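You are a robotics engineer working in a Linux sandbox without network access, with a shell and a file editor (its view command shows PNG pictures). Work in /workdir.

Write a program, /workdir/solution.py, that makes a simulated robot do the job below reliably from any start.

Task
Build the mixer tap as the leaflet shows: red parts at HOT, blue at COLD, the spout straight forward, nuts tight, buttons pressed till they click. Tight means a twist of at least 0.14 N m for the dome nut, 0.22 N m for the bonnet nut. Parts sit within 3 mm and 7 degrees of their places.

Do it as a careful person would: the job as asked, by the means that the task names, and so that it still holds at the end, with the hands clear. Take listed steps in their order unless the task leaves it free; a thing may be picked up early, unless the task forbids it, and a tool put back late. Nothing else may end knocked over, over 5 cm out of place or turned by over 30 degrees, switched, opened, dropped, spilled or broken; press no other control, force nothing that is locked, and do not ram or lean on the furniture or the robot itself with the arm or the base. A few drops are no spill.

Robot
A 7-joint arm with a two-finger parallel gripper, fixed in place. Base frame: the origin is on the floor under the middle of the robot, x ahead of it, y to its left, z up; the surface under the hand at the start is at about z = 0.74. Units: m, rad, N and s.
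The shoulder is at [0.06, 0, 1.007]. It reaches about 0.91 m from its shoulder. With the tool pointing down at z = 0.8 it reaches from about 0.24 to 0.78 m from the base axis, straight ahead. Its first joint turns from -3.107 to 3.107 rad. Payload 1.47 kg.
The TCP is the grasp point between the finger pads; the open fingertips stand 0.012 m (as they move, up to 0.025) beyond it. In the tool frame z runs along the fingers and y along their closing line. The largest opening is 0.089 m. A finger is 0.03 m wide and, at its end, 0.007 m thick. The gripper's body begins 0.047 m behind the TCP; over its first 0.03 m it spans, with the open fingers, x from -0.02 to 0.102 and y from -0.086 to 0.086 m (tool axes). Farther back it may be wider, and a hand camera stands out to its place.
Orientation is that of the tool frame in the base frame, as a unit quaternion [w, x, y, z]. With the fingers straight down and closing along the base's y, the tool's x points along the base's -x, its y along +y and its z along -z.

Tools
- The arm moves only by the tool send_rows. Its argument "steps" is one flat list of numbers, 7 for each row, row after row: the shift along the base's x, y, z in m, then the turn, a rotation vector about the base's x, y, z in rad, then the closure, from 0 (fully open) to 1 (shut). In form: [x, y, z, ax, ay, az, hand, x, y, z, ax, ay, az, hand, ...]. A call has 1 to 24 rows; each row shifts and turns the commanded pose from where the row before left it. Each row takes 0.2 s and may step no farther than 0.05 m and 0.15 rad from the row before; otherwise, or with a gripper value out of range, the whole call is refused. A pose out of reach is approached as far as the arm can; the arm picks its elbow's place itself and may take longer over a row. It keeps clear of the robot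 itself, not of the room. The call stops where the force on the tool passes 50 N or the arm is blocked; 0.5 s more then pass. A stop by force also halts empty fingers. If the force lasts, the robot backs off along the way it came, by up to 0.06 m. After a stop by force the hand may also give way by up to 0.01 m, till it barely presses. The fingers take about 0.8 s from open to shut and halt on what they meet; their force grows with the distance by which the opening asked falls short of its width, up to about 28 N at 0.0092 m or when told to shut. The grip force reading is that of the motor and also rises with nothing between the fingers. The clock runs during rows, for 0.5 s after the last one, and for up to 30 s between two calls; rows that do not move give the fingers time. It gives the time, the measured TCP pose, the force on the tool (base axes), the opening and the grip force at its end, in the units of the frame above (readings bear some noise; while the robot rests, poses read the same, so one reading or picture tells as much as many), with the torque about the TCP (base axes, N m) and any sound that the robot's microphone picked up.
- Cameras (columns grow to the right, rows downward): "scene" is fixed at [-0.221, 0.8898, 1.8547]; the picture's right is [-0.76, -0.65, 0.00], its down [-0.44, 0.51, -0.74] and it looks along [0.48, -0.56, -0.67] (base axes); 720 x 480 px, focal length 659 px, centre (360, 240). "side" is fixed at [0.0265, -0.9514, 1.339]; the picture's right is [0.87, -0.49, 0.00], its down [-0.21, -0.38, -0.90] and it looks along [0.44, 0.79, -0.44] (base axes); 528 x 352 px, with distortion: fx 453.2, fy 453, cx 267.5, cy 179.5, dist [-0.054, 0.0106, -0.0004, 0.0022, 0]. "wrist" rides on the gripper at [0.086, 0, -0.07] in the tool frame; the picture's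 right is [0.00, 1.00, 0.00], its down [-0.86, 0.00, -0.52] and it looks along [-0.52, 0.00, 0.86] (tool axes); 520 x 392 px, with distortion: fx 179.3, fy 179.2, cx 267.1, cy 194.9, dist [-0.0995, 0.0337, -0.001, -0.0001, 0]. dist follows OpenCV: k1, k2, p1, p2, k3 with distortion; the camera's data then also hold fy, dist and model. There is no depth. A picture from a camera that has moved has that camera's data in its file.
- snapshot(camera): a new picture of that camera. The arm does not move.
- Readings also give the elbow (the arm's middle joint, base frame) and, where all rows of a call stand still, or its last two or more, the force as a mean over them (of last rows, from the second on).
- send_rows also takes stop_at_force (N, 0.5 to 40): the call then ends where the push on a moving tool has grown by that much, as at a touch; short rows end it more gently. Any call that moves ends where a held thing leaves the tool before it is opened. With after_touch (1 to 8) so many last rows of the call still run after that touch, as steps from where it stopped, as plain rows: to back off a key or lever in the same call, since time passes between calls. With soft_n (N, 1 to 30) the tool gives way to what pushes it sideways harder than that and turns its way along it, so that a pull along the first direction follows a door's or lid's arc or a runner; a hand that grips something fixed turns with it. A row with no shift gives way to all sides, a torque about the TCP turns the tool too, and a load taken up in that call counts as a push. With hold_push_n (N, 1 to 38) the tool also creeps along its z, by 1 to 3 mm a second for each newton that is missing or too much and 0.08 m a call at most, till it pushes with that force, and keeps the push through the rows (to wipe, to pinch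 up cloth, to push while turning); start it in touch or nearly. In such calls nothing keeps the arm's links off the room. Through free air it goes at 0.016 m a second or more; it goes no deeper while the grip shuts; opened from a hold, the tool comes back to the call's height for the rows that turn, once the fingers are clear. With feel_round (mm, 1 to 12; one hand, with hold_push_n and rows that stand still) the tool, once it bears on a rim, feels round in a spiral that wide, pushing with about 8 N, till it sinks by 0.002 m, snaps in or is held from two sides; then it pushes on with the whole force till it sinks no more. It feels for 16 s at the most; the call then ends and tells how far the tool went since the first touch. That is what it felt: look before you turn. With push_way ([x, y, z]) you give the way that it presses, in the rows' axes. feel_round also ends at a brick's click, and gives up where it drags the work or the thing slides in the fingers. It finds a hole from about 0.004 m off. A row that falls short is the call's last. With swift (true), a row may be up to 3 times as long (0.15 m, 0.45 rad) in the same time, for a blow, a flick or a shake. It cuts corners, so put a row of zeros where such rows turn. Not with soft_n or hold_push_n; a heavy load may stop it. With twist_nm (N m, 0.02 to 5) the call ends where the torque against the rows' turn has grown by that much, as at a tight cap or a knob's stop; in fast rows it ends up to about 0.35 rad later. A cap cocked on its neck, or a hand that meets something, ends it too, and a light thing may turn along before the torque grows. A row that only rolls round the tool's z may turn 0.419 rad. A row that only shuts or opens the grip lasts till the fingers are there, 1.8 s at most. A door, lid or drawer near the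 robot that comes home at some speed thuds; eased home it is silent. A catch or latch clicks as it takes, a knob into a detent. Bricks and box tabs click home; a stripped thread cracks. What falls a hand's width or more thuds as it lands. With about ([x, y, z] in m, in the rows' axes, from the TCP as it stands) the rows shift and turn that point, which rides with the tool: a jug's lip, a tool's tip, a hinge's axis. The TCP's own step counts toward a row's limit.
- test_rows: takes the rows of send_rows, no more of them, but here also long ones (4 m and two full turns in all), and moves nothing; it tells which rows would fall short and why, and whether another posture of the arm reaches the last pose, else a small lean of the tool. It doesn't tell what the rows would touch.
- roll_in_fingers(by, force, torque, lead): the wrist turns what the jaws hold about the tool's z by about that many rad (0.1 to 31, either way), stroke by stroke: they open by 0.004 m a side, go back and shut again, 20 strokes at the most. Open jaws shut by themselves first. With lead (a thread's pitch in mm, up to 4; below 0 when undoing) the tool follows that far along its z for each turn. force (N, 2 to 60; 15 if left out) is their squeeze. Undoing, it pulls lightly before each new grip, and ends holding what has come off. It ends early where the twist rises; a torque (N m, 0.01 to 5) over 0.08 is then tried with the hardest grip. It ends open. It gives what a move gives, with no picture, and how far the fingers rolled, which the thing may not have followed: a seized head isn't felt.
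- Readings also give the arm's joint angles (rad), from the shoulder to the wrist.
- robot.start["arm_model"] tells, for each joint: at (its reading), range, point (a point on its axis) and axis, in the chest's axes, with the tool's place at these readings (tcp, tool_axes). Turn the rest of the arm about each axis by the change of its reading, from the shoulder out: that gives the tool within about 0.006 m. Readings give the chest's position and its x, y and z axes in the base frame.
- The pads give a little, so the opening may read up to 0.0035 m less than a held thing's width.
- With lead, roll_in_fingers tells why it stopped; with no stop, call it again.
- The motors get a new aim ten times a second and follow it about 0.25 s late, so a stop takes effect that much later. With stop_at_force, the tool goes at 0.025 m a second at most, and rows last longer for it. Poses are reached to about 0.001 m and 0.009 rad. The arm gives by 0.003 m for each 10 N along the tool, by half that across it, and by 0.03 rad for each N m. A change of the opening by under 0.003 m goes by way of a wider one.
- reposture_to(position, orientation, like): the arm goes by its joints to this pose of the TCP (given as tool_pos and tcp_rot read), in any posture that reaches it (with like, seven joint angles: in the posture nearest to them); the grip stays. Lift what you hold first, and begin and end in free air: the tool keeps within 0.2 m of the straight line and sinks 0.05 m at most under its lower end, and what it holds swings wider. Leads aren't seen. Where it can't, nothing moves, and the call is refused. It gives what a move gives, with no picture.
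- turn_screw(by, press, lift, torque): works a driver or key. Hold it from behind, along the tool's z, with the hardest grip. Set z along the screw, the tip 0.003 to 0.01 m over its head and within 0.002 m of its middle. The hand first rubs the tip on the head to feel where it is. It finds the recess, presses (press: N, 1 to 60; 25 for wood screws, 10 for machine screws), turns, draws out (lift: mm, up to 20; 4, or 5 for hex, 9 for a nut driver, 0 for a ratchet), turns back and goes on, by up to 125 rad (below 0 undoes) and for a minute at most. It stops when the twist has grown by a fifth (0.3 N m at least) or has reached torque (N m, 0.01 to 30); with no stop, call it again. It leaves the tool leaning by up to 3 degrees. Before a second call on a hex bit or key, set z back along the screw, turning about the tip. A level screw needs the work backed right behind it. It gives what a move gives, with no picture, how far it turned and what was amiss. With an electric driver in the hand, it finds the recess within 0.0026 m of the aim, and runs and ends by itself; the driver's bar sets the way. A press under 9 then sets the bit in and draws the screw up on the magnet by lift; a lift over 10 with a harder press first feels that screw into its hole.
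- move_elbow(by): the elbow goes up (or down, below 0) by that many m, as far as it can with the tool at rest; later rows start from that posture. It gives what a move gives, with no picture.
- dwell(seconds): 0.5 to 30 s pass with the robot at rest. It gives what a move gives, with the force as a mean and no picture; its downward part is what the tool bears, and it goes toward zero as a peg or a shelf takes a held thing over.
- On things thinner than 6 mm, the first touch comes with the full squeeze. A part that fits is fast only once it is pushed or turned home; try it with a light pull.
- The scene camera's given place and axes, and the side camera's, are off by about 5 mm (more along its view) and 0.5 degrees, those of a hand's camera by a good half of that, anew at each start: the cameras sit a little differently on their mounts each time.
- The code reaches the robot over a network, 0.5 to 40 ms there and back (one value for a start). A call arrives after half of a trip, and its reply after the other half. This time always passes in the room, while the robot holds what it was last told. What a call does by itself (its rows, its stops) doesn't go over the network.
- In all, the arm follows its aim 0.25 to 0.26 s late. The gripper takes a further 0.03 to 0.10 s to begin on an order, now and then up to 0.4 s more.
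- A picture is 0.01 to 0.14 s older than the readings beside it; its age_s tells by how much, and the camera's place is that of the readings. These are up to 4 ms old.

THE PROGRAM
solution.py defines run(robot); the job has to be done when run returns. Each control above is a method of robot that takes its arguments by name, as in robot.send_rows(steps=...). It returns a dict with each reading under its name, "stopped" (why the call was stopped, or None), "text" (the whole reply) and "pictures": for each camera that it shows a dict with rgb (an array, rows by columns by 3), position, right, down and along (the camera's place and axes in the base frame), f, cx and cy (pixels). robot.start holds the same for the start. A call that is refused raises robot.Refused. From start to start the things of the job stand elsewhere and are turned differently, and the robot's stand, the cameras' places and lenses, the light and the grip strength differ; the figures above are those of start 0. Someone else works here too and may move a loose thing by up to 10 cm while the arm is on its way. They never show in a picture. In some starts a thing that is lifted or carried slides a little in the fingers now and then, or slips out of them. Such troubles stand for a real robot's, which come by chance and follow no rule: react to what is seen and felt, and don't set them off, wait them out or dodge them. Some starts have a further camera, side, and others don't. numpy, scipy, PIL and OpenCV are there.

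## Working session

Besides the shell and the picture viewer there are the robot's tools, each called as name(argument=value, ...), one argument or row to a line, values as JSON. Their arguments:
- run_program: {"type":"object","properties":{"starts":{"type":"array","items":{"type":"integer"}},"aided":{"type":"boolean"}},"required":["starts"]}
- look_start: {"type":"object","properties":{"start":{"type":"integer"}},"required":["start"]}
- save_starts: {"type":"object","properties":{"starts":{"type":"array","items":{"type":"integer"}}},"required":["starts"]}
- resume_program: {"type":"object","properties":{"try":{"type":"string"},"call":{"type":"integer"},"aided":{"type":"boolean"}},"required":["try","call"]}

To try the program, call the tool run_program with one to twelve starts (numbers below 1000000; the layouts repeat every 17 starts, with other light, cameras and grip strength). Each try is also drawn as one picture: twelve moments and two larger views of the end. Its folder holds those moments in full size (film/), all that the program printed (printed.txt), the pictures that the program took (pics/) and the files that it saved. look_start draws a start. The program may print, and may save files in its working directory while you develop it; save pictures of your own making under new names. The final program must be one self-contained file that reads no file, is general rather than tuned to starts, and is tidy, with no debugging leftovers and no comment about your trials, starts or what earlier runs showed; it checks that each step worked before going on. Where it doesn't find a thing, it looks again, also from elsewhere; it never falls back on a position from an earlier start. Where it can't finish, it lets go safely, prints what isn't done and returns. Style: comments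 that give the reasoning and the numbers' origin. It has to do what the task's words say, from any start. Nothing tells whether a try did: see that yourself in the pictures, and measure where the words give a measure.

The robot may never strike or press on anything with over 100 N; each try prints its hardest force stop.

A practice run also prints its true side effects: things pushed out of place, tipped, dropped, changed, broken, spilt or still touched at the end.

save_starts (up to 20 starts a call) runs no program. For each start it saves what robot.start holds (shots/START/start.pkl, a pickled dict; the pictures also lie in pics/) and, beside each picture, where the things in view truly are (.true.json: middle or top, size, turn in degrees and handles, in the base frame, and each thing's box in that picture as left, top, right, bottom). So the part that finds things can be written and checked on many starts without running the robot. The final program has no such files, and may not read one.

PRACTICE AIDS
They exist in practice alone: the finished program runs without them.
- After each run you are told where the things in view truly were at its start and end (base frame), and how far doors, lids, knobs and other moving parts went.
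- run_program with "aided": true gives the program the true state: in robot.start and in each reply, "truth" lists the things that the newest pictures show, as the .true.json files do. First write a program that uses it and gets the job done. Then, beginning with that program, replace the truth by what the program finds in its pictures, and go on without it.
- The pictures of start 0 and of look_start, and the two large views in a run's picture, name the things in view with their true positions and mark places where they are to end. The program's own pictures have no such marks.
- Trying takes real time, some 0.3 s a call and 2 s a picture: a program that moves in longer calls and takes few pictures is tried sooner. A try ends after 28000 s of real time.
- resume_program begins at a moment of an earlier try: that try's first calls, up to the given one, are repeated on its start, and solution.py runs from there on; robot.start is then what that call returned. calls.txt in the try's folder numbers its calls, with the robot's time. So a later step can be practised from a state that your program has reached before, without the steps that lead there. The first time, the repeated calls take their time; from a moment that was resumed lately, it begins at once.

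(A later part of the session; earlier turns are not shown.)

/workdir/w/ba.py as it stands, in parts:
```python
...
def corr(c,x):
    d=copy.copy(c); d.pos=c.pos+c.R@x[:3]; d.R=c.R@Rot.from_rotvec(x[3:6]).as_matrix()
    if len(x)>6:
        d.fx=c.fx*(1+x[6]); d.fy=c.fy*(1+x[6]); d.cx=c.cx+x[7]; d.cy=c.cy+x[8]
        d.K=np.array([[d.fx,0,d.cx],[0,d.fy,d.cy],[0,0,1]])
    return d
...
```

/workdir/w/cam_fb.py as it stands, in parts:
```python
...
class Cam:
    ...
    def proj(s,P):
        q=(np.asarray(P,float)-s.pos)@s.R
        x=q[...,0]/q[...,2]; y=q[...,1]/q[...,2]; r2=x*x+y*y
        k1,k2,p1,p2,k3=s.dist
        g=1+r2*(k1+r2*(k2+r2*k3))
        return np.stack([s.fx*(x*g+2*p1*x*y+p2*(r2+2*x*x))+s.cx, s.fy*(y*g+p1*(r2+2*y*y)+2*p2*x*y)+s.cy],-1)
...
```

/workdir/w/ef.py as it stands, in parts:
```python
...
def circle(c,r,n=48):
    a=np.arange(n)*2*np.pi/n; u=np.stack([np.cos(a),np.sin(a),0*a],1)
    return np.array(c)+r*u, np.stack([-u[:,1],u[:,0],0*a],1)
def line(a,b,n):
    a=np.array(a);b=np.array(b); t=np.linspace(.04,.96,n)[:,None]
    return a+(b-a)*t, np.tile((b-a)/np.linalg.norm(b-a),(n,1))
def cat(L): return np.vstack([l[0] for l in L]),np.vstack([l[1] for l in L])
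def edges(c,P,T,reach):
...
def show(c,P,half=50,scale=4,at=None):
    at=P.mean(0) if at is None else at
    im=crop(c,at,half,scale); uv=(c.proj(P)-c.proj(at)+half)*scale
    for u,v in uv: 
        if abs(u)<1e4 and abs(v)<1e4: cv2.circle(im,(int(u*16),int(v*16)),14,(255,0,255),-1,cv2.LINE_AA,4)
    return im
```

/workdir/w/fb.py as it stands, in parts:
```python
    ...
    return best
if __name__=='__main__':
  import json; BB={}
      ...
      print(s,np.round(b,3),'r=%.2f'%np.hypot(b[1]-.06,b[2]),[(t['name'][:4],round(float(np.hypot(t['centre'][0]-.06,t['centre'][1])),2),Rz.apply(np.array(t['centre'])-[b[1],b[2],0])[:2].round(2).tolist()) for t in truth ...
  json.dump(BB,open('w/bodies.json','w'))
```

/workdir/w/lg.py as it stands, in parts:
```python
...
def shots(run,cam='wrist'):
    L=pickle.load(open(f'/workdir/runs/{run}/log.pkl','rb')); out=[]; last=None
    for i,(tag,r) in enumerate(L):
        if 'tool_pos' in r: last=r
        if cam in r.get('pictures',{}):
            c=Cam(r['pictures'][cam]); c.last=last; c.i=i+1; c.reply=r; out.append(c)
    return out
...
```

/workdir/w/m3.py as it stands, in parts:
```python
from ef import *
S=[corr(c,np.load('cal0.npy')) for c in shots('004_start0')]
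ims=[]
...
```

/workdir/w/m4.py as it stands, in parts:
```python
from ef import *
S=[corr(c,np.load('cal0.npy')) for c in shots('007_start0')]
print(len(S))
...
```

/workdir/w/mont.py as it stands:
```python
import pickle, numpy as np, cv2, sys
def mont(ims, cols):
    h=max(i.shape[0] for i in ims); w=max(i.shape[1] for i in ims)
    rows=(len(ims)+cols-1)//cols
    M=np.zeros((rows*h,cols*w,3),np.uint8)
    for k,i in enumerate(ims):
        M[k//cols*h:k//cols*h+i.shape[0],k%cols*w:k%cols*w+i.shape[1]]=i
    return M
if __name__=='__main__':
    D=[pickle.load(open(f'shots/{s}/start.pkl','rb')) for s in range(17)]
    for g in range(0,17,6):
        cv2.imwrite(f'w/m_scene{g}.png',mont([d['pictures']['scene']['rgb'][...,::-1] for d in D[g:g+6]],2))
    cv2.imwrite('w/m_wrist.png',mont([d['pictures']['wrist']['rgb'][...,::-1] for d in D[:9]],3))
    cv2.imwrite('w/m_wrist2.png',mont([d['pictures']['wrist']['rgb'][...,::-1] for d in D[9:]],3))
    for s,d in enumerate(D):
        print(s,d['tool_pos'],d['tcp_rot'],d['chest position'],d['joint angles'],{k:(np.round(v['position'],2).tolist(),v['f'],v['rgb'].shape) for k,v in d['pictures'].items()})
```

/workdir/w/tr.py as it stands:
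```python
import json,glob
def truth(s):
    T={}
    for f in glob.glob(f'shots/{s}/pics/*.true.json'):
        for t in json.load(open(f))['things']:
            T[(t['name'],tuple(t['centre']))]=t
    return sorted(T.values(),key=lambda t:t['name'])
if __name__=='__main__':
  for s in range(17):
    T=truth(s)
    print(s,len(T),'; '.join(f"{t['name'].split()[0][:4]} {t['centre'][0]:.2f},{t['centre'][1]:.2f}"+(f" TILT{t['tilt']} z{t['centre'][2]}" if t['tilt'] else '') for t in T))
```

View /workdir/w/t.png

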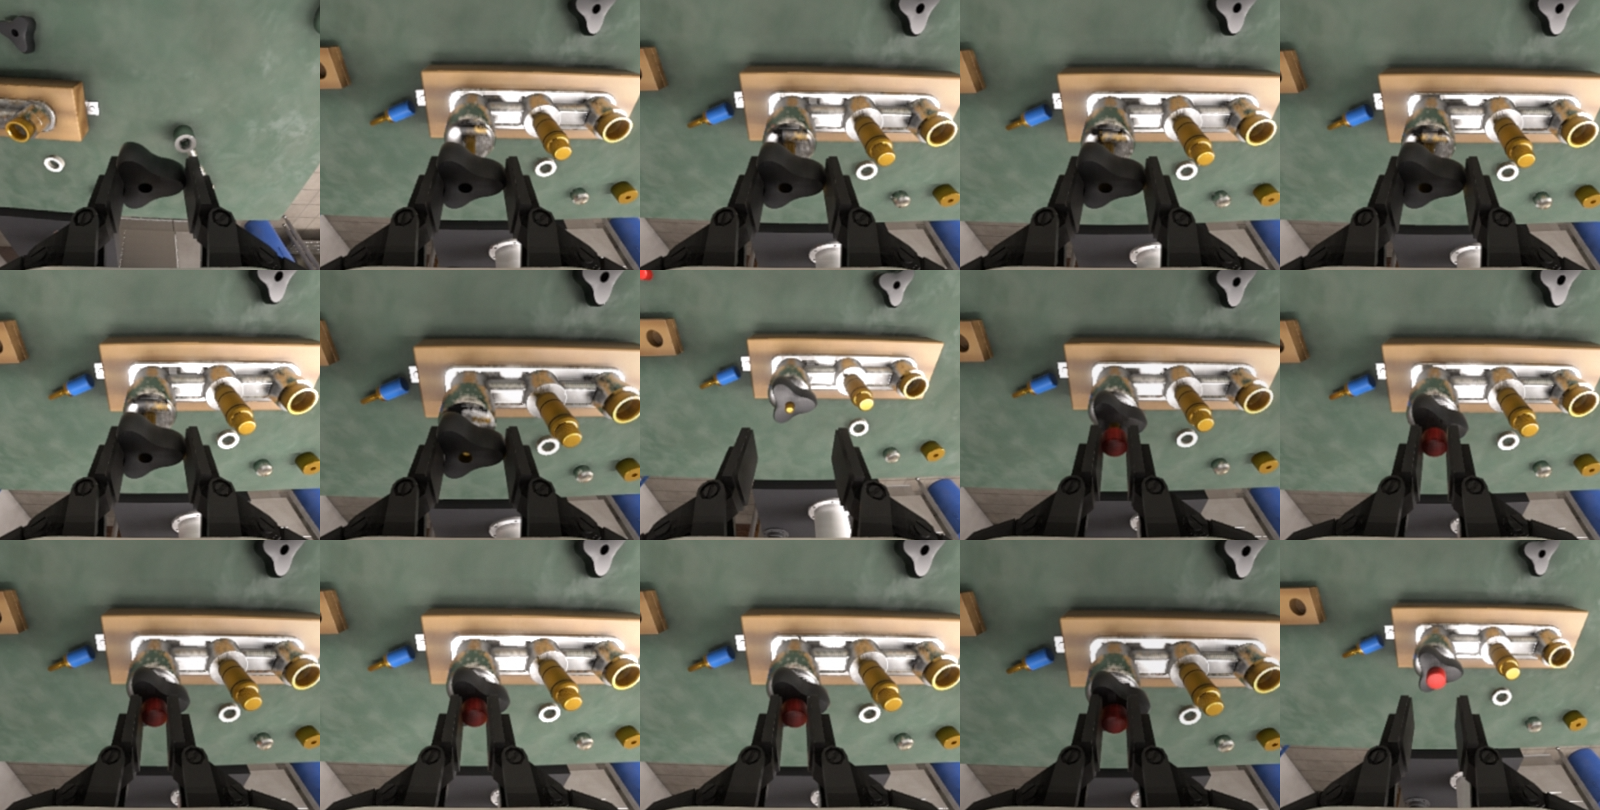

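```bash
mkdir -p /workdir/w/src; cd /workdir/w; cat > bf.py <<'EOF'
from ef import *
import json
B=json.load(open('bodies.json'))
def frame(b): 
    c,s=np.cos(b[2]),np.sin(b[2]); return np.array([[c,-s,0],[s,c,0],[0,0,1]]),np.array([b[0],b[1],0])
def outline(b,g,eye):
    R,O=frame(b); e=(eye-O)@R
    hu,hv,zt,sv,ro,ri,zs,rp,zp=g
    L=[]; kind=[]
    for a,c,vis in (((hu,-hv),(hu,hv),e[0]>hu),((hu,hv),(-hu,hv),e[1]>hv),((-hu,hv),(-hu,-hv),e[0]<-hu),((-hu,-hv),(hu,-hv),e[1]<-hv)):
        L.append(line([*a,zt],[*c,zt],40 if a[0]==c[0] else 16)); kind+= [1 if vis else 0]*len(L[-1][0])
    for s in (-1,1):
        L.append(circle([0,s*sv,zs],ro,32)); L.append(circle([0,s*sv,zs],ri,32)); kind+=[2]*32+[3]*32
    L.append(circle([0,0,zp],rp,24)); kind+=[4]*24
    P,T=cat(L); return P@R.T+O,T@R.T,np.array(kind)
G0=np.array([.0442,.1342,.779,.076,.0148,.0117,.833,.0063,.872])
def joint(S,x,g,reaches=(8,5,3,2,1.5,1.5)):
    for re in reaches:
        E=[]
        for c in S:
            d=corr(c,x[3:]); P,T,k=outline(x[:3],g,d.pos); q,n,ok=edges(d,P,T,re)
            ok&=(k!=1)
            if re>4: ok&=k==0
            E.append((q,n,ok,d.pos))
        def res(x): return np.concatenate([((corr(c,x[3:]).proj(outline(x[:3],g,e[3])[0])-e[0])*e[1]).sum(1)[e[2]] for c,e in zip(S,E)]+[x[3:6]/.01,x[6:]/.01])
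        r=least_squares(res,x,loss='cauchy',f_scale=re/6,x_scale='jac'); x=r.x
    return x,E,r
if __name__=='__main__':
    out=[]; D=[]
    for run,s in (('012_start3',3),('012_start1',1),('012_start6',6),('012_start15',15)):
        b=(B[s] if isinstance(B,list) else B[str(s)])[-3:]
        S=shots(run)[:4]
        x,E,r=joint(S,np.r_[b,np.zeros(6)],G0)
        print(s,x[:3],x[3:]*1e3,np.median(abs(r.fun)),len(r.fun)); D.append((S,x,E))
        for c in S[1:3]:
            d=corr(c,x[3:]); P=outline(x[:3],G0,d.pos)[0]
            out.append(show(d,P,100,2,at=np.r_[x[:2],.8]))
    def res(y): 
        return np.concatenate([((corr(c,y[9+9*i+3:9+9*i+9]).proj(outline(y[9+9*i:9+9*i+3],y[:9],e[3])[0])-e[0])*e[1]).sum(1)[e[2]] for i,(S,x,E) in enumerate(D) for c,e in zip(S,E)]+[y[9+9*i+3:9+9*i+9]/.005 for i in range(4)])
    r=least_squares(res,np.r_[G0,np.concatenate([d[1] for d in D])],loss='cauchy',f_scale=.25,x_scale='jac')
    print(r.x[:9]*1e3,np.median(abs(r.fun))); print(r.x[9:].reshape(4,9)*1e3); print(np.sqrt(np.diag(np.linalg.inv(r.jac.T@r.jac)))[:18]*300)
    cv2.imwrite('t.png',mont(out,4))
EOF
time python3 bf.py
```

```text
3 [0.5496 0.08   0.0044] [-3.8104  0.219  -2.9328  1.5206  1.6555  0.0022] 0.35750789659108384 954
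1 [0.4623 0.3724 0.8548] [ 12.1556   8.6598   0.7926  -0.236  -11.6454 -87.0481] 0.6080353728200071 733
6 [ 0.4809 -0.3681 -0.7831] [ 0.6911  1.1541  0.623  -0.7675 -1.1026 -7.3335] 0.3521325473991919 969
15 [0.4386 0.5514 0.7914] [-2.4011  1.8835  0.0597 -0.8106 -0.388  -5.6756] 0.3576370981137444 969
[ 44.2082 134.3958 778.8163  76.0996  15.2197  12.4576 832.078    6.6308 871.3476] 0.27011187270594
[[ 549.7299   80.0891    2.7097   -3.6542   -0.1836   -2.879     1.1977    1.1332   -0.0264]
 [ 462.2433  372.1996  850.0182   12.6034    8.5336    0.6568    0.3837  -13.4184  -84.0655]
 [ 480.9262 -368.1247 -786.0697    0.4815    0.2737    0.4632   -3.0146   -0.5539   -4.1955]
 [ 438.6238  551.549   788.4326   -2.3503    1.3652    0.069    -1.6937   -0.9156   -3.5896]]
[0.0752 0.1815 1.107  0.0861 0.0265 0.0263 1.0721 0.0402 1.0646 0.03   0.0343 1.0352 0.1214 0.5625 0.9007 0.6338 0.5694 0.8797]
real	0m5.399s
user	0m6.765s
sys	0m0.171s
```

View /workdir/w/t.png

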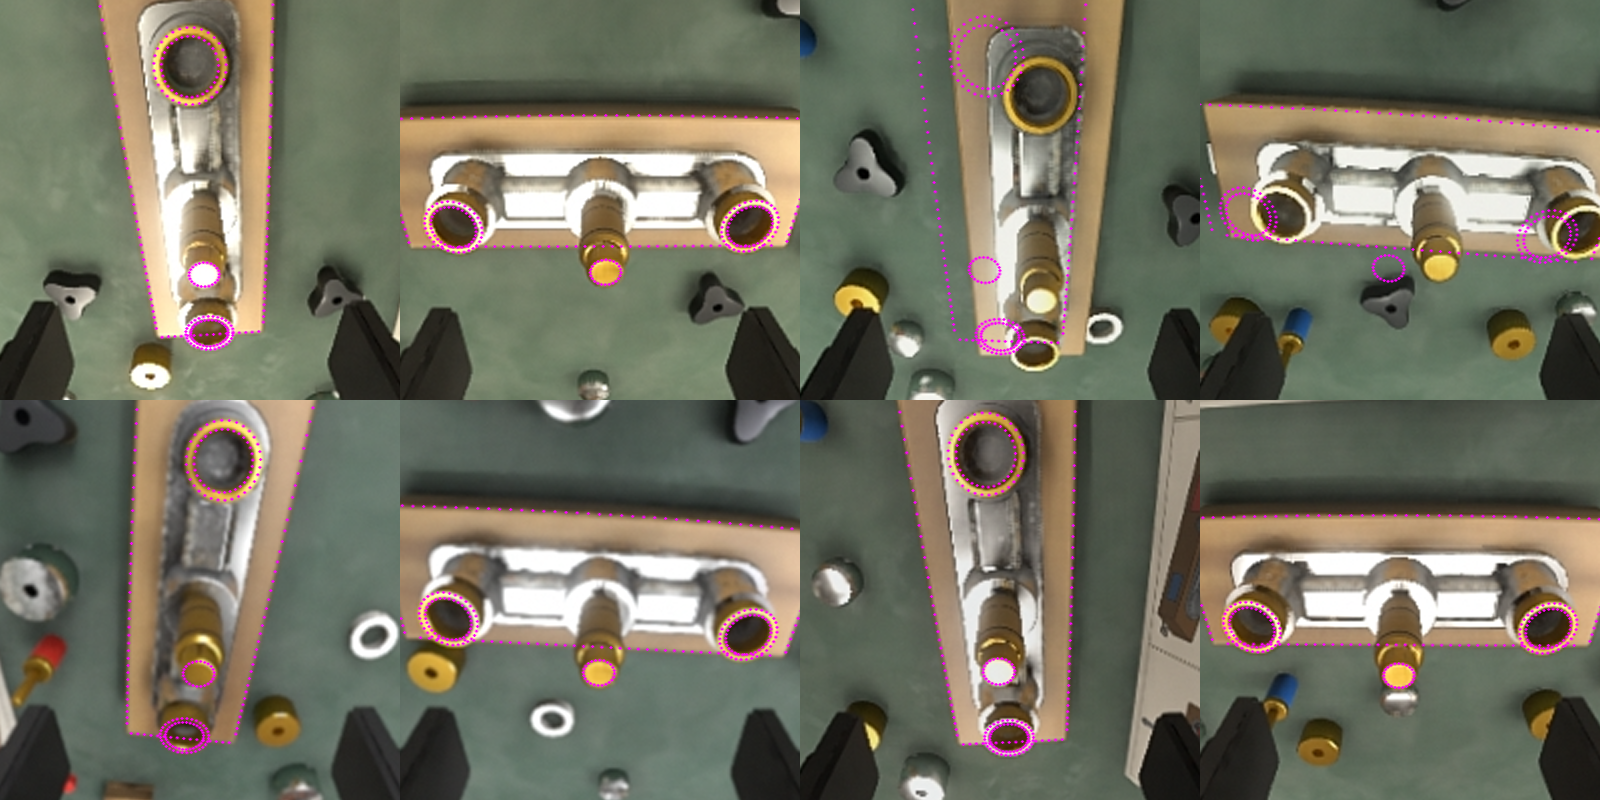

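```bash
cd /workdir/w; cat > bf2.py <<'EOF'
from bf import *
x0=np.load('cal0.npy'); print(x0*1e3)
S=shots('004_start0')[:20]
print([ (c.pos.round(2).tolist(), round(float(np.degrees(np.arccos(-c.R[2,2]))))) for c in S])
x=np.r_[.4997,.0298,.002,x0]; g=G0.copy()
for re in (2,1.5,1.5):
    E=[]
    for c in S:
        d=corr(c,x[3:]); P,T,k=outline(x[:3],g,d.pos); q,n,ok=edges(d,P,T,re); ok&=k!=1; E.append((q,n,ok,d.pos,k))
    for free in (0,1):
        def res(y): return np.concatenate([((corr(c,y[12:] if free else x0).proj(outline(y[9:12],y[:9],e[3])[0])-e[0])*e[1]).sum(1)[e[2]] for c,e in zip(S,E)])
        r=least_squares(res,np.r_[g,x[:9 if free else 3]],loss='cauchy',f_scale=.25,x_scale='jac')
        print(r.x*1e3,np.median(abs(r.fun)))
    g=r.x[:9]; x=r.x[9:]
K=np.concatenate([e[4][e[2]] for e in E])
print([(k,(K==k).sum(),np.median(abs(r.fun[K==k])).round(2)) for k in (0,2,3,4)])
EOF
time python3 bf2.py
```

```text
[ 2.1604 -0.5978 -1.6889 -0.29   -2.4044 -1.054 ]
[([0.43, -0.02, 1.09], 31), ([0.5, -0.06, 1.09], 31), ([0.57, -0.04, 1.09], 31), ([0.59, 0.02, 1.09], 31), ([0.57, 0.09, 1.09], 31), ([0.5, 0.11, 1.09], 31), ([0.44, 0.08, 1.09], 31), ([0.44, 0.08, 0.97], 31), ([0.51, 0.11, 0.97], 31), ([0.57, 0.08, 0.97], 31), ([0.59, 0.02, 0.97], 31), ([0.57, -0.04, 0.97], 31), ([0.5, -0.06, 0.97], 31), ([0.44, -0.03, 0.97], 31), ([0.51, 0.07, 0.96], 31), ([0.53, 0.1, 0.96], 31), ([0.5, 0.12, 0.96], 31), ([0.51, -0.08, 0.96], 31), ([0.53, -0.05, 0.96], 31), ([0.51, -0.03, 0.96], 31)]
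[ 44.2208 134.2269 779.0485  75.8451  15.2179  12.2455 832.2571   6.5958 871.8112 499.7161  29.8591   0.9387] 0.28514113217619996
[ 44.1848 134.1143 776.2918  75.822   15.2135  12.2296 829.3419   6.5716 868.8369 499.7149  29.8677   1.2521   2.0005  -2.2556   0.8244  -1.1841  -1.7639  -1.1703] 0.283782227964332
[ 44.2369 134.2656 778.9919  75.8656  15.3207  12.3101 832.1756   6.6187 871.8103 499.6953  29.8826   0.8343] 0.26059491065026946
[ 44.2053 134.176  777.2299  75.8476  15.3088  12.3119 830.2587   6.5917 869.8351 499.7008  29.8969   0.9844   2.016   -1.7636  -0.0599  -1.2582  -1.8528  -1.0497] 0.2589928831115388
[ 44.2376 134.2642 778.9919  75.8575  15.3263  12.3237 832.1848   6.6241 871.7987 499.6973  29.8897   0.8396] 0.25900790509725824
[ 44.2124 134.1952 776.7741  75.8489  15.3176  12.3294 829.8264   6.5919 869.3886 499.7037  29.9056   0.9441   2.0238  -1.9925   0.2957  -1.2429  -1.8966  -0.9974] 0.2585911114736783
[(0, np.int64(1656), np.float64(0.2)), (2, np.int64(1125), np.float64(0.3)), (3, np.int64(1154), np.float64(0.31)), (4, np.int64(426), np.float64(0.36))]
real	0m4.644s
user	0m8.449s
sys	0m0.080s
```

```bash
cd /workdir/w/src; cat > a_base.py <<'EOF'
"""Builds the mixer tap in the leaflet's order.

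The hand's camera does all fine looking. It is first calibrated on the tap body, whose shape is
known. Then the table is surveyed, and each part is looked at again just before it is taken.
Lengths are in m, angles in rad, forces in N, all in the base frame unless a comment says otherwise.
"""
from dataclasses import dataclass

import cv2
import numpy as np
from scipy.optimize import least_squares
from scipy.spatial.transform import Rotation as Rot

TABLE = 0.74
UP = np.array([0.0, 0.0, 1.0])


class Trouble(Exception):
    """A step did not work out; the text says what was seen or felt."""


# ---------------------------------------------------------------------------------------------
# Geometry
# ---------------------------------------------------------------------------------------------

def wrap(angle):
    return (angle + np.pi) % (2 * np.pi) - np.pi


def heading(angle):
    """Level unit vector(s) at that angle from x."""
    return np.stack([np.cos(angle), np.sin(angle), np.zeros(np.shape(angle))], -1)


def about_z(angle):
    return Rot.from_rotvec(angle * UP)


def at_height(point, z):
    return np.array([point[0], point[1], z])


def level_gap(a, b):
    return float(np.hypot(a[0] - b[0], a[1] - b[1]))


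def circle(centre, radius, count):
    """Points on a level circle, and the outward direction at each."""
    outward = heading(np.arange(count) * 2 * np.pi / count)
    return np.asarray(centre) + radius * outward, outward


# ---------------------------------------------------------------------------------------------
# The arm
# ---------------------------------------------------------------------------------------------

SHOULDER = np.array([0.06, 0.0, 1.007])
FULL_OPENING = 0.0885
FINGERS_DOWN = Rot.from_matrix(np.diag([1.0, -1.0, -1.0]))
# Joint 7 reads about azimuth minus face and ends at +-3.05; the rest is left for the elbow's swing.
ROLL_LIMIT = 2.7


def azimuth(point):
    return np.arctan2(point[1] - SHOULDER[1], point[0] - SHOULDER[0])


def tool_frame(face, lean=0.0, towards=None):
    """Fingers down with the camera on the side `face`, then swung by `lean` towards `towards`."""
    towards = face if towards is None else towards
    return Rot.from_rotvec(lean * heading(towards - np.pi / 2)) * about_z(face) * FINGERS_DOWN


def face_of(frame):
    _, _, z, w = (frame * FINGERS_DOWN.inv()).as_quat()
    return wrap(2 * np.arctan2(z, w))


def tip_length(opening):
    """How far the fingertips stand beyond the TCP: they move on an arc (measured on the table)."""
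    return np.interp(opening, [0, 0.018, 0.036, 0.0525, 0.0708, FULL_OPENING],
                     [0.0244, 0.0253, 0.0245, 0.0225, 0.0185, 0.0123])


def reachable(point, frame):
    """By the arm model: the wrist centre is 0.247 behind the TCP and 0.076 aside, in the plane of
    the arm, and gets 0.649 from the shoulder. Close to the stand the arm is in its own way."""
    along = frame.apply(UP)
    outward = heading(azimuth(point - 0.247 * along))
    aside = outward - along * (outward @ along)
    wrist = point - 0.247 * along - 0.076 * aside / np.linalg.norm(aside)
    return (np.linalg.norm(wrist - SHOULDER) < 0.642 and (wrist - SHOULDER) @ outward > 0.13
            and abs(wrap(azimuth(point) - face_of(frame))) < ROLL_LIMIT)


class Arm:
    """Sends rows and keeps track of the commanded pose, from which the next rows count."""

    def __init__(self, robot):
        self.robot = robot
        self.reading = robot.start
        self.aim, self.aim_frame = self.position, self.frame
        self.closure = 0.0
        self.sounds = []

    @property
    def position(self):
        return np.array(self.reading["tool_pos"], float)

    @property
    def frame(self):
        w, x, y, z = self.reading["tcp_rot"]
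        return Rot.from_quat([x, y, z, w])

    @property
    def opening(self):
        return self.reading["opening"]

    def send(self, rows, **options):
        """Runs rows of (shift, turn); returns why they were stopped, or None."""
        rows = np.array(rows, float)
        for first in range(0, len(rows), 24):
            batch = rows[first:first + 24]
            steps = np.column_stack([batch, np.full(len(batch), self.closure)])
            self.reading = self.robot.send_rows(steps=steps.ravel().tolist(), **options)
            text, stopped = self.reading["text"], self.reading["stopped"]
            self.sounds += [line for line in text.split("\n") if line.startswith("heard")]
            shift = batch[:, :3].sum(0)
            if "row's line" in text and shift.any():
                way = shift / np.linalg.norm(shift)
                self.aim = self.aim + way * (way @ (self.position - self.aim))
            elif stopped or "measured one" in text or "out of reach" in text:
                self.aim, self.aim_frame = self.position, self.frame
                return stopped or "out of reach"
            else:
                self.aim = self.aim + shift
                for row in batch:
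                    self.aim_frame = Rot.from_rotvec(row[3:]) * self.aim_frame
            if stopped:
                return stopped
        return None

    def shift(self, by, **options):
        """A straight move with the tool's direction kept."""
        count = max(1, int(np.ceil(np.linalg.norm(by) / 0.048)))
        return self.send([[*(np.asarray(by) / count), 0, 0, 0]] * count, **options)

    def path(self, point, frame):
        """Poses from the commanded one to this, one per row. They run round the robot, not past
        it, and roll the way that keeps joint 7 off its ends."""
        face, start = face_of(self.aim_frame), self.aim
        joint = self.reading["joint angles"][6]
        roll_now = joint + wrap(azimuth(start) - face - joint)
        swing = azimuth(point) - azimuth(start)
        turn = swing - (wrap(azimuth(point) - face_of(frame)) - roll_now)
        tilt_now = about_z(-face) * self.aim_frame
        tilt = (about_z(-face - turn) * frame * tilt_now.inv()).as_rotvec()
        radii = level_gap(start, SHOULDER), level_gap(point, SHOULDER)
        length = np.linalg.norm([radii[1] - radii[0], swing * max(radii), point[2] - start[2]])
        count = int(np.ceil(max(length / 0.048, np.hypot(turn, np.linalg.norm(tilt)) / 0.14, 1)))
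        poses = []
        for t in np.linspace(0, 1, count + 1):
            place = SHOULDER + heading(azimuth(start) + t * swing) * np.interp(t, (0, 1), radii)
            poses.append((at_height(place, start[2] + t * (point[2] - start[2])),
                          about_z(face + t * turn) * Rot.from_rotvec(t * tilt) * tilt_now))
        return poses

    def follow(self, poses):
        rows = [[*(q - p), *(b * a.inv()).as_rotvec()] for (p, a), (q, b) in zip(poses, poses[1:])]
        stopped = self.send(rows)
        if stopped:
            raise Trouble(f"a free move was stopped: {stopped}")

    def move(self, point, frame=None):
        self.follow(self.path(point, self.aim_frame if frame is None else frame))

    def set_opening(self, opening):
        """Takes effect with the next rows."""
        self.closure = float(np.clip(1 - opening / FULL_OPENING, 0, 1))

    def grip(self, opening):
        """Moves only the fingers; 0 shuts them with their full force."""
        self.set_opening(opening)
        self.send(np.zeros((1, 6)))


EOF
cat > b_view.py <<'EOF'
# ---------------------------------------------------------------------------------------------
# Pictures
# ---------------------------------------------------------------------------------------------

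class View:
    """A picture with its camera. `mount` is the camera's error: shift and turn in its own axes."""

    def __init__(self, picture, mount=np.zeros(6), on_hand=True):
        self.picture, self.on_hand = picture, on_hand
        self.rgb = picture["rgb"].astype(np.float32)
        axes = np.column_stack([picture["right"], picture["down"], picture["along"]])
        self.given = np.array(picture["position"], float), Rot.from_matrix(axes).as_matrix()
        self.focal = np.array([picture["f"], picture.get("fy", picture["f"])])
        self.centre = np.array([picture["cx"], picture["cy"]]) - 0.5  # counted from a pixel's edge
        self.lens = np.array(picture.get("dist", np.zeros(5)), float)
        self.remount(mount)

    def remount(self, mount):
        place, axes = self.given
        self.eye = place + axes @ mount[:3]
        self.axes = axes @ Rot.from_rotvec(mount[3:]).as_matrix()

    def project(self, points):
        """Pixels of the points; far outside the picture for what is beside or behind the camera."""
        local = (np.asarray(points) - self.eye) @ self.axes
        depth = np.maximum(local[..., 2], 1e-3)
        x, y = np.clip(local[..., 0] / depth, -3, 3), np.clip(local[..., 1] / depth, -3, 3)
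        k1, k2, p1, p2, k3 = self.lens
        r2 = x * x + y * y
        gain = 1 + r2 * (k1 + r2 * (k2 + r2 * k3))
        bent = np.stack([x * gain + 2 * p1 * x * y + p2 * (r2 + 2 * x * x),
                         y * gain + p1 * (r2 + 2 * y * y) + 2 * p2 * x * y], -1)
        return np.where(local[..., 2:] > 1e-3, bent * self.focal + self.centre, -1e4)

    def shows(self, pixels):
        """Whether pixels are in the picture and, for the hand's camera, clear of the open fingers."""
        column, row = pixels[..., 0], pixels[..., 1]
        height, width = self.rgb.shape[:2]
        inside = (column > 3) & (column < width - 4) & (row > 3) & (row < height - 4)
        if not self.on_hand:
            return inside
        aside = np.abs(column - self.centre[0])
        return inside & (row < 310) & ((aside < 50) | (row < 216 + 0.8 * np.maximum(aside - 105, 0)))

    def sample(self, image, pixels, how=cv2.INTER_LINEAR):
        return cv2.remap(image, pixels.astype(np.float32), None, how)

    def edges(self, points, outward, reach):
        """The strongest edge within `reach` pixels across an outline, for each of its points.

        Returns the edges' pixels, the outline's normals in the picture and the edges' contrast.
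        """
        pixels = self.project(points)
        along = self.project(points + 1e-4 * np.cross(UP, outward)) - pixels
        normal = along[:, ::-1] * [1, -1] / (np.linalg.norm(along, axis=1, keepdims=True) + 1e-9)
        offsets = np.arange(-reach - 0.75, reach + 0.76, 0.25)
        profile = self.sample(self.rgb, pixels[:, None] + offsets[:, None] * normal[:, None],
                              cv2.INTER_CUBIC)
        slope = np.linalg.norm(profile[:, 4:] - profile[:, :-4], axis=2)
        before, here, after, offsets = slope[:, :-2], slope[:, 1:-1], slope[:, 2:], offsets[3:-3]
        merit = here * (here > before) * (here >= after) * np.exp(-0.5 * (offsets / reach) ** 2)
        best = np.arange(len(points)), merit.argmax(1)
        curve = np.minimum(before[best] - 2 * here[best] + after[best], -1e-6)
        offset = offsets[best[1]] + 0.25 * np.clip(0.5 * (before[best] - after[best]) / curve, -1, 1)
        return pixels + offset[:, None] * normal, normal, merit[best] * self.shows(pixels)


def fit_outline(views, outline, guess, reaches, prior=None):
    """Fits the numbers that place `outline(numbers, view)` to the edges, looking ever closer.

    Returns them with the share of the outline in sight that lies within 0.8 pixels of an edge.
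    """
    numbers = np.array(guess, float)
    for reach in reaches:
        found = [view.edges(*outline(numbers, view), reach) for view in views]

        def misfit(trial):
            parts = [((view.project(outline(trial, view)[0]) - pixels) * normal).sum(1)[contrast > 6]
                     for view, (pixels, normal, contrast) in zip(views, found)]
            return np.concatenate(parts + [(trial - guess) * (1.0 if prior is None else prior)])

        numbers = least_squares(misfit, numbers, loss="cauchy", f_scale=reach / 5, x_scale="jac",
                                max_nfev=12).x
    hits = np.sum(np.abs(misfit(numbers)[:-len(numbers)]) < 0.8)
    in_sight = sum(view.shows(view.project(outline(numbers, view)[0])).sum() for view in views)
    return numbers, hits / max(in_sight, 1)


def grid(middle, yaw, reach, step):
    """A level grid of points round `middle`, `reach` far along and across `yaw`."""
    along, across = (np.arange(-round(r / step), round(r / step) + 1) * step for r in reach)
    return (middle + along[:, None, None] * heading(yaw)
            + across[None, :, None] * heading(yaw + np.pi / 2))


# ---------------------------------------------------------------------------------------------
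# The tap body
# ---------------------------------------------------------------------------------------------

# Measured in calibrated pictures and by touch. The tap's own axes: u points away from the robot,
# v to the left, from the middle post.
BOARD_HALF = (0.0442, 0.1343)
BOARD_TOP = 0.779
SEAT_V = 0.076
SEAT_RIM = (0.0123, 0.0153)
SEAT_TOP = 0.8322
POST_RADIUS = 0.0066
POST_TOP = 0.8718


@dataclass
class Tap:
    middle: np.ndarray
    yaw: float

    def point(self, u, v, z):
        return at_height(self.middle + about_z(self.yaw).apply([u, v, 0]), z)

    def local(self, points):
        return (np.asarray(points) - self.middle) @ about_z(self.yaw).as_matrix()


def spot_board(view):
    """Where the wooden board is, to a few cm: (score up to 2, Tap). It is matched as a frame of
    wood, round the metal in its middle, with green table round that."""
    step = 0.004
    points = grid(np.array([0.4, 0.0, BOARD_TOP]), 0.0, (0.7, 1.0), step)
    pixels = view.project(points)
    red, green, blue = np.moveaxis(view.sample(view.rgb, pixels) + 1, -1, 0)
    seen = view.shows(pixels)
    wood = np.float32(seen & (red > 1.12 * green) & (green > 1.15 * blue) & (red < 1.8 * green))
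    table = np.float32(seen & (green > 1.04 * red) & (green > blue))
    best = (-np.inf, None)
    for yaw in np.radians(np.arange(-90, 90, 3)):
        u, v, _ = np.moveaxis(np.abs(grid(np.zeros(3), -yaw, (0.18, 0.18), step)), -1, 0)
        board = (u < 0.045) & (v < 0.135)
        frame = np.float32(board & ((u > 0.028) | (v > 0.108)))
        border = np.float32(~board & (u < 0.065) & (v < 0.155))
        score = (cv2.filter2D(wood - table, -1, frame / frame.sum())
                 + cv2.filter2D(table, -1, border / border.sum()))
        cell = np.unravel_index(score.argmax(), score.shape)
        if score[cell] > best[0]:
            best = (score[cell], Tap(at_height(points[cell], 0), yaw))
    return best


def tap_outline(tap, eye, fine):
    """The board's upper edges that stand against the table and, if `fine`, the seats and post."""
    pieces = []
    for axis in (0, 1):
        for side in (-1, 1):
            if side * tap.local(eye)[axis] < BOARD_HALF[axis]:
                points = np.full(((40, 16)[axis], 3), BOARD_TOP)
                points[:, axis] = side * BOARD_HALF[axis]
                points[:, 1 - axis] = np.linspace(-0.92, 0.92, len(points)) * BOARD_HALF[1 - axis]
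                pieces.append((points, np.tile(side * np.eye(3)[axis], (len(points), 1))))
    if fine:
        pieces += [circle((0, v, SEAT_TOP), r, 32) for v in (-SEAT_V, SEAT_V) for r in SEAT_RIM]
        pieces.append(circle((0, 0, POST_TOP), POST_RADIUS, 24))
    return [np.vstack(part) for part in zip(*pieces)]


def fit_tap(views, rough):
    """The tap's place and the camera's mount together, from views with the hand rolled three ways.

    Returns the tap, the mount and the share of the outline that lies on edges.
    """
    numbers = np.array([*rough.middle[:2], rough.yaw, 0, 0, 0, 0, 0, 0])
    # The mount is known to be right to about 3 mm and 0.3 degrees.
    prior = np.array([1, 1, 1, 100, 100, 100, 100, 100, 100])
    for fine, reaches in ((False, (12, 8, 5)), (True, (4, 2.5, 1.5, 1.5))):
        models = {view: tap_outline(rough, view.eye, fine) for view in views}

        def outline(trial, view):
            view.remount(trial[3:])
            points, outward = models[view]
            turn = about_z(trial[2]).as_matrix().T
            return points @ turn + [trial[0], trial[1], 0], outward @ turn

        numbers, share = fit_outline(views, outline, numbers, reaches, prior)
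    return Tap(at_height(numbers, 0), numbers[2]), numbers[3:], share


EOF
cd ..; cat > dv.py <<'EOF'
import sys,pickle,glob,json,numpy as np,cv2
np.set_printoptions(suppress=True,linewidth=200,precision=4)
import types
S=types.ModuleType('S'); sys.modules['S']=S
exec(compile(''.join(open(f).read() for f in sorted(glob.glob('/workdir/w/src/*.py'))),'/workdir/w/all.py','exec'),S.__dict__)
open('/workdir/w/all.py','w').write(''.join(open(f).read() for f in sorted(glob.glob('/workdir/w/src/*.py'))))
globals().update({k:v for k,v in S.__dict__.items() if not k.startswith('__')})
from mont import mont
def load(run):
    L=pickle.load(open(glob.glob(f'/workdir/runs/{run}*/log.pkl')[0] if '_' not in run else f'/workdir/runs/{run}/log.pkl','rb')); out=[]; last=None
    for i,(tag,r) in enumerate(L):
        if 'tool_pos' in r: last=r
        if 'wrist' in r.get('pictures',{}):
            v=View(r['pictures']['wrist']); v.last=last; v.i=i; v.truth=r.get('truth'); v.tag=tag; out.append(v)
    return out
def crop(v,P,half,scale,pts=None,col=(255,0,255)):
    u,w=v.project(P); M=np.array([[scale,0,(half-u)*scale],[0,scale,(half-w)*scale]])
    im=cv2.warpAffine(np.ascontiguousarray(v.picture['rgb'][...,::-1]),M,(int(2*half*scale),)*2,flags=cv2.INTER_CUBIC)
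    if pts is not None:
        for a,b in (v.project(pts)-[u,w]+half)*scale:
            if abs(a)<1e4 and abs(b)<1e4: cv2.circle(im,(int(a*16),int(b*16)),12,col,-1,cv2.LINE_AA,4)
    return im
EOF
cat > t1.py <<'EOF'
from dv import *
import time
for run in ('012_start3','012_start1','012_start6','012_start15'):
    V=load(run)[:4]; t=time.time()
    R=[spot_board(v) for v in V]; print([(round(float(s),2),t_.middle[:2].round(3),round(t_.yaw,2)) for s,t_ in R],time.time()-t)
    tap,m,sh=fit_tap(V,max(R,key=lambda r:r[0])[1]); print(tap,m*1e3,sh,time.time()-t)
    tap,m,sh=fit_tap(V[1:],max(R,key=lambda r:r[0])[1]); print(tap,m*1e3,sh,time.time()-t)
EOF
python3 t1.py
```

```text
[(1.38, array([0.548, 0.084]), np.float64(0.0)), (1.64, array([0.552, 0.08 ]), np.float64(0.0)), (1.66, array([0.548, 0.076]), np.float64(0.0)), (1.78, array([0.548, 0.084]), np.float64(0.0))] 4.466770887374878
Tap(middle=array([0.5497, 0.0801, 0.    ]), yaw=np.float64(0.00298629937655227)) [-3.583  -0.0495 -2.8652  1.255   1.0005 -0.4768] 0.907626208378088 4.614501476287842
Tap(middle=array([0.5497, 0.0801, 0.    ]), yaw=np.float64(0.0014753458213425355)) [-3.3679 -0.0828 -2.8925  1.1159 -0.1593  0.6117] 0.9148936170212766 4.737681865692139
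[(1.31, array([0.468, 0.372]), np.float64(0.84)), (1.59, array([0.476, 0.376]), np.float64(0.79)), (1.57, array([0.476, 0.372]), np.float64(0.79)), (1.76, array([0.472, 0.372]), np.float64(0.79))] 4.020222187042236
Tap(middle=array([0.4737, 0.3746, 0.    ]), yaw=np.float64(0.7877063392230317)) [-2.1529  1.9372 -2.7684  0.7637 -5.6068 -5.4301] 0.8887733887733887 4.177152156829834
Tap(middle=array([0.4737, 0.3746, 0.    ]), yaw=np.float64(0.7861270909437786)) [-1.8467  1.8683 -2.7483  0.5607 -7.2594 -4.4031] 0.9188829787234043 4.296010494232178
[(1.36, array([ 0.476, -0.364]), np.float64(-0.84)), (1.76, array([ 0.48 , -0.368]), np.float64(-0.79)), (1.56, array([ 0.484, -0.368]), np.float64(-0.79)), (1.5, array([ 0.48 , -0.368]), np.float64(-0.79))] 3.5445570945739746
Tap(middle=array([ 0.4809, -0.3681,  0.    ]), yaw=np.float64(-0.7855266633489487)) [ 0.4935  0.4616  0.3931 -2.8415 -0.587  -4.8506] 0.8787255909558068 3.692718029022217
Tap(middle=array([ 0.4809, -0.3681,  0.    ]), yaw=np.float64(-0.7891523982696413)) [ 0.8275  0.3116  0.376  -3.5594 -2.6007 -1.6565] 0.9122340425531915 3.8019728660583496
[(1.35, array([0.432, 0.548]), np.float64(0.84)), (1.74, array([0.44 , 0.552]), np.float64(0.79)), (1.61, array([0.44 , 0.548]), np.float64(0.79)), (1.82, array([0.436, 0.548]), np.float64(0.79))] 3.402911901473999
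Tap(middle=array([0.4386, 0.5515, 0.    ]), yaw=np.float64(0.7876616684338361)) [-2.2525  1.6274  0.1025 -1.1039 -1.4152 -2.9656] 0.8922914466737064 3.5324952602386475
Tap(middle=array([0.4386, 0.5515, 0.    ]), yaw=np.float64(0.7862842366840774)) [-2.022   1.5239  0.0595 -1.5428 -2.6667 -1.9603] 0.9122340425531915 3.6358091831207275
```

```bash
cd /workdir; python3 -c "
import sys; sys.path.insert(0,'w')
from tr import *
import numpy as np
B=json.load(open('w/bodies.json'))
for s in range(17):
    b=(B[s] if isinstance(B,list) else B[str(s)])[-3:]; y=round(b[2]/(np.pi/4))*np.pi/4
    o=[]
    for n in ('leaf','block'):
      for t in truth(s):
        if n in t['name']:
            d=np.array(t['centre'][:2])-b[:2]; o.append((n,round(d@[np.cos(y),np.sin(y)],3),round(d@[-np.sin(y),np.cos(y)],3),round(t['yaw']-np.degrees(y)),t['size'] if s==0 else ''))
    print(s,np.round(b,2),str(o).replace('np.float64',''))
"; cd w; python3 -c "
from dv import *
out=[]
for run in ('012_start3','012_start1'):
    V=load(run); tap,m,sh=fit_tap(V[:4],spot_board(V[3])[1])
    G=grid(tap.point(0,0,.74),tap.yaw,(.55,.8),.002); A=np.zeros(G.shape); W=np.zeros(G.shape[:2])+1e-9
    for v in V[:10]:
        v.remount(m); px=v.project(G); w=v.shows(px)/np.linalg.norm(G-v.eye,axis=2)**8; A+=v.sample(v.rgb,px)*w[...,None]; W+=w
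    im=(A/W[...,None])[::-1,::-1,::-1].astype(np.uint8).copy(); im[25::50,::3]=255; im[::3,0::50]=255; out.append(im)
cv2.imwrite('t.png',mont(out,2))
"
```

```text
0 [0.5  0.03 0.  ] []
1 [0.46 0.38 0.84] []
2 [0.53 0.02 0.  ] []
3 [0.55 0.08 0.  ] []
4 [ 0.55 -0.31  0.  ] [('block', (0.047), (0.298), -90, '')]
5 [0.44 0.41 0.79] []
6 [ 0.48 -0.37 -0.73] []
7 [0.55 0.13 0.  ] []
8 [0.54 0.04 0.  ] []
9 [0.61 0.09 0.  ] [('block', (0.037), (0.298), -90, '')]
10 [0.36 0.48 0.79] [('block', (0.051), (0.311), -90, '')]
11 [0.46 0.37 0.79] []
12 [0.44 0.41 0.73] []
13 [ 0.54 -0.03  0.  ] []
14 [0.59 0.13 0.  ] []
15 [0.44 0.55 0.79] []
16 [0.55 0.14 0.  ] []
```

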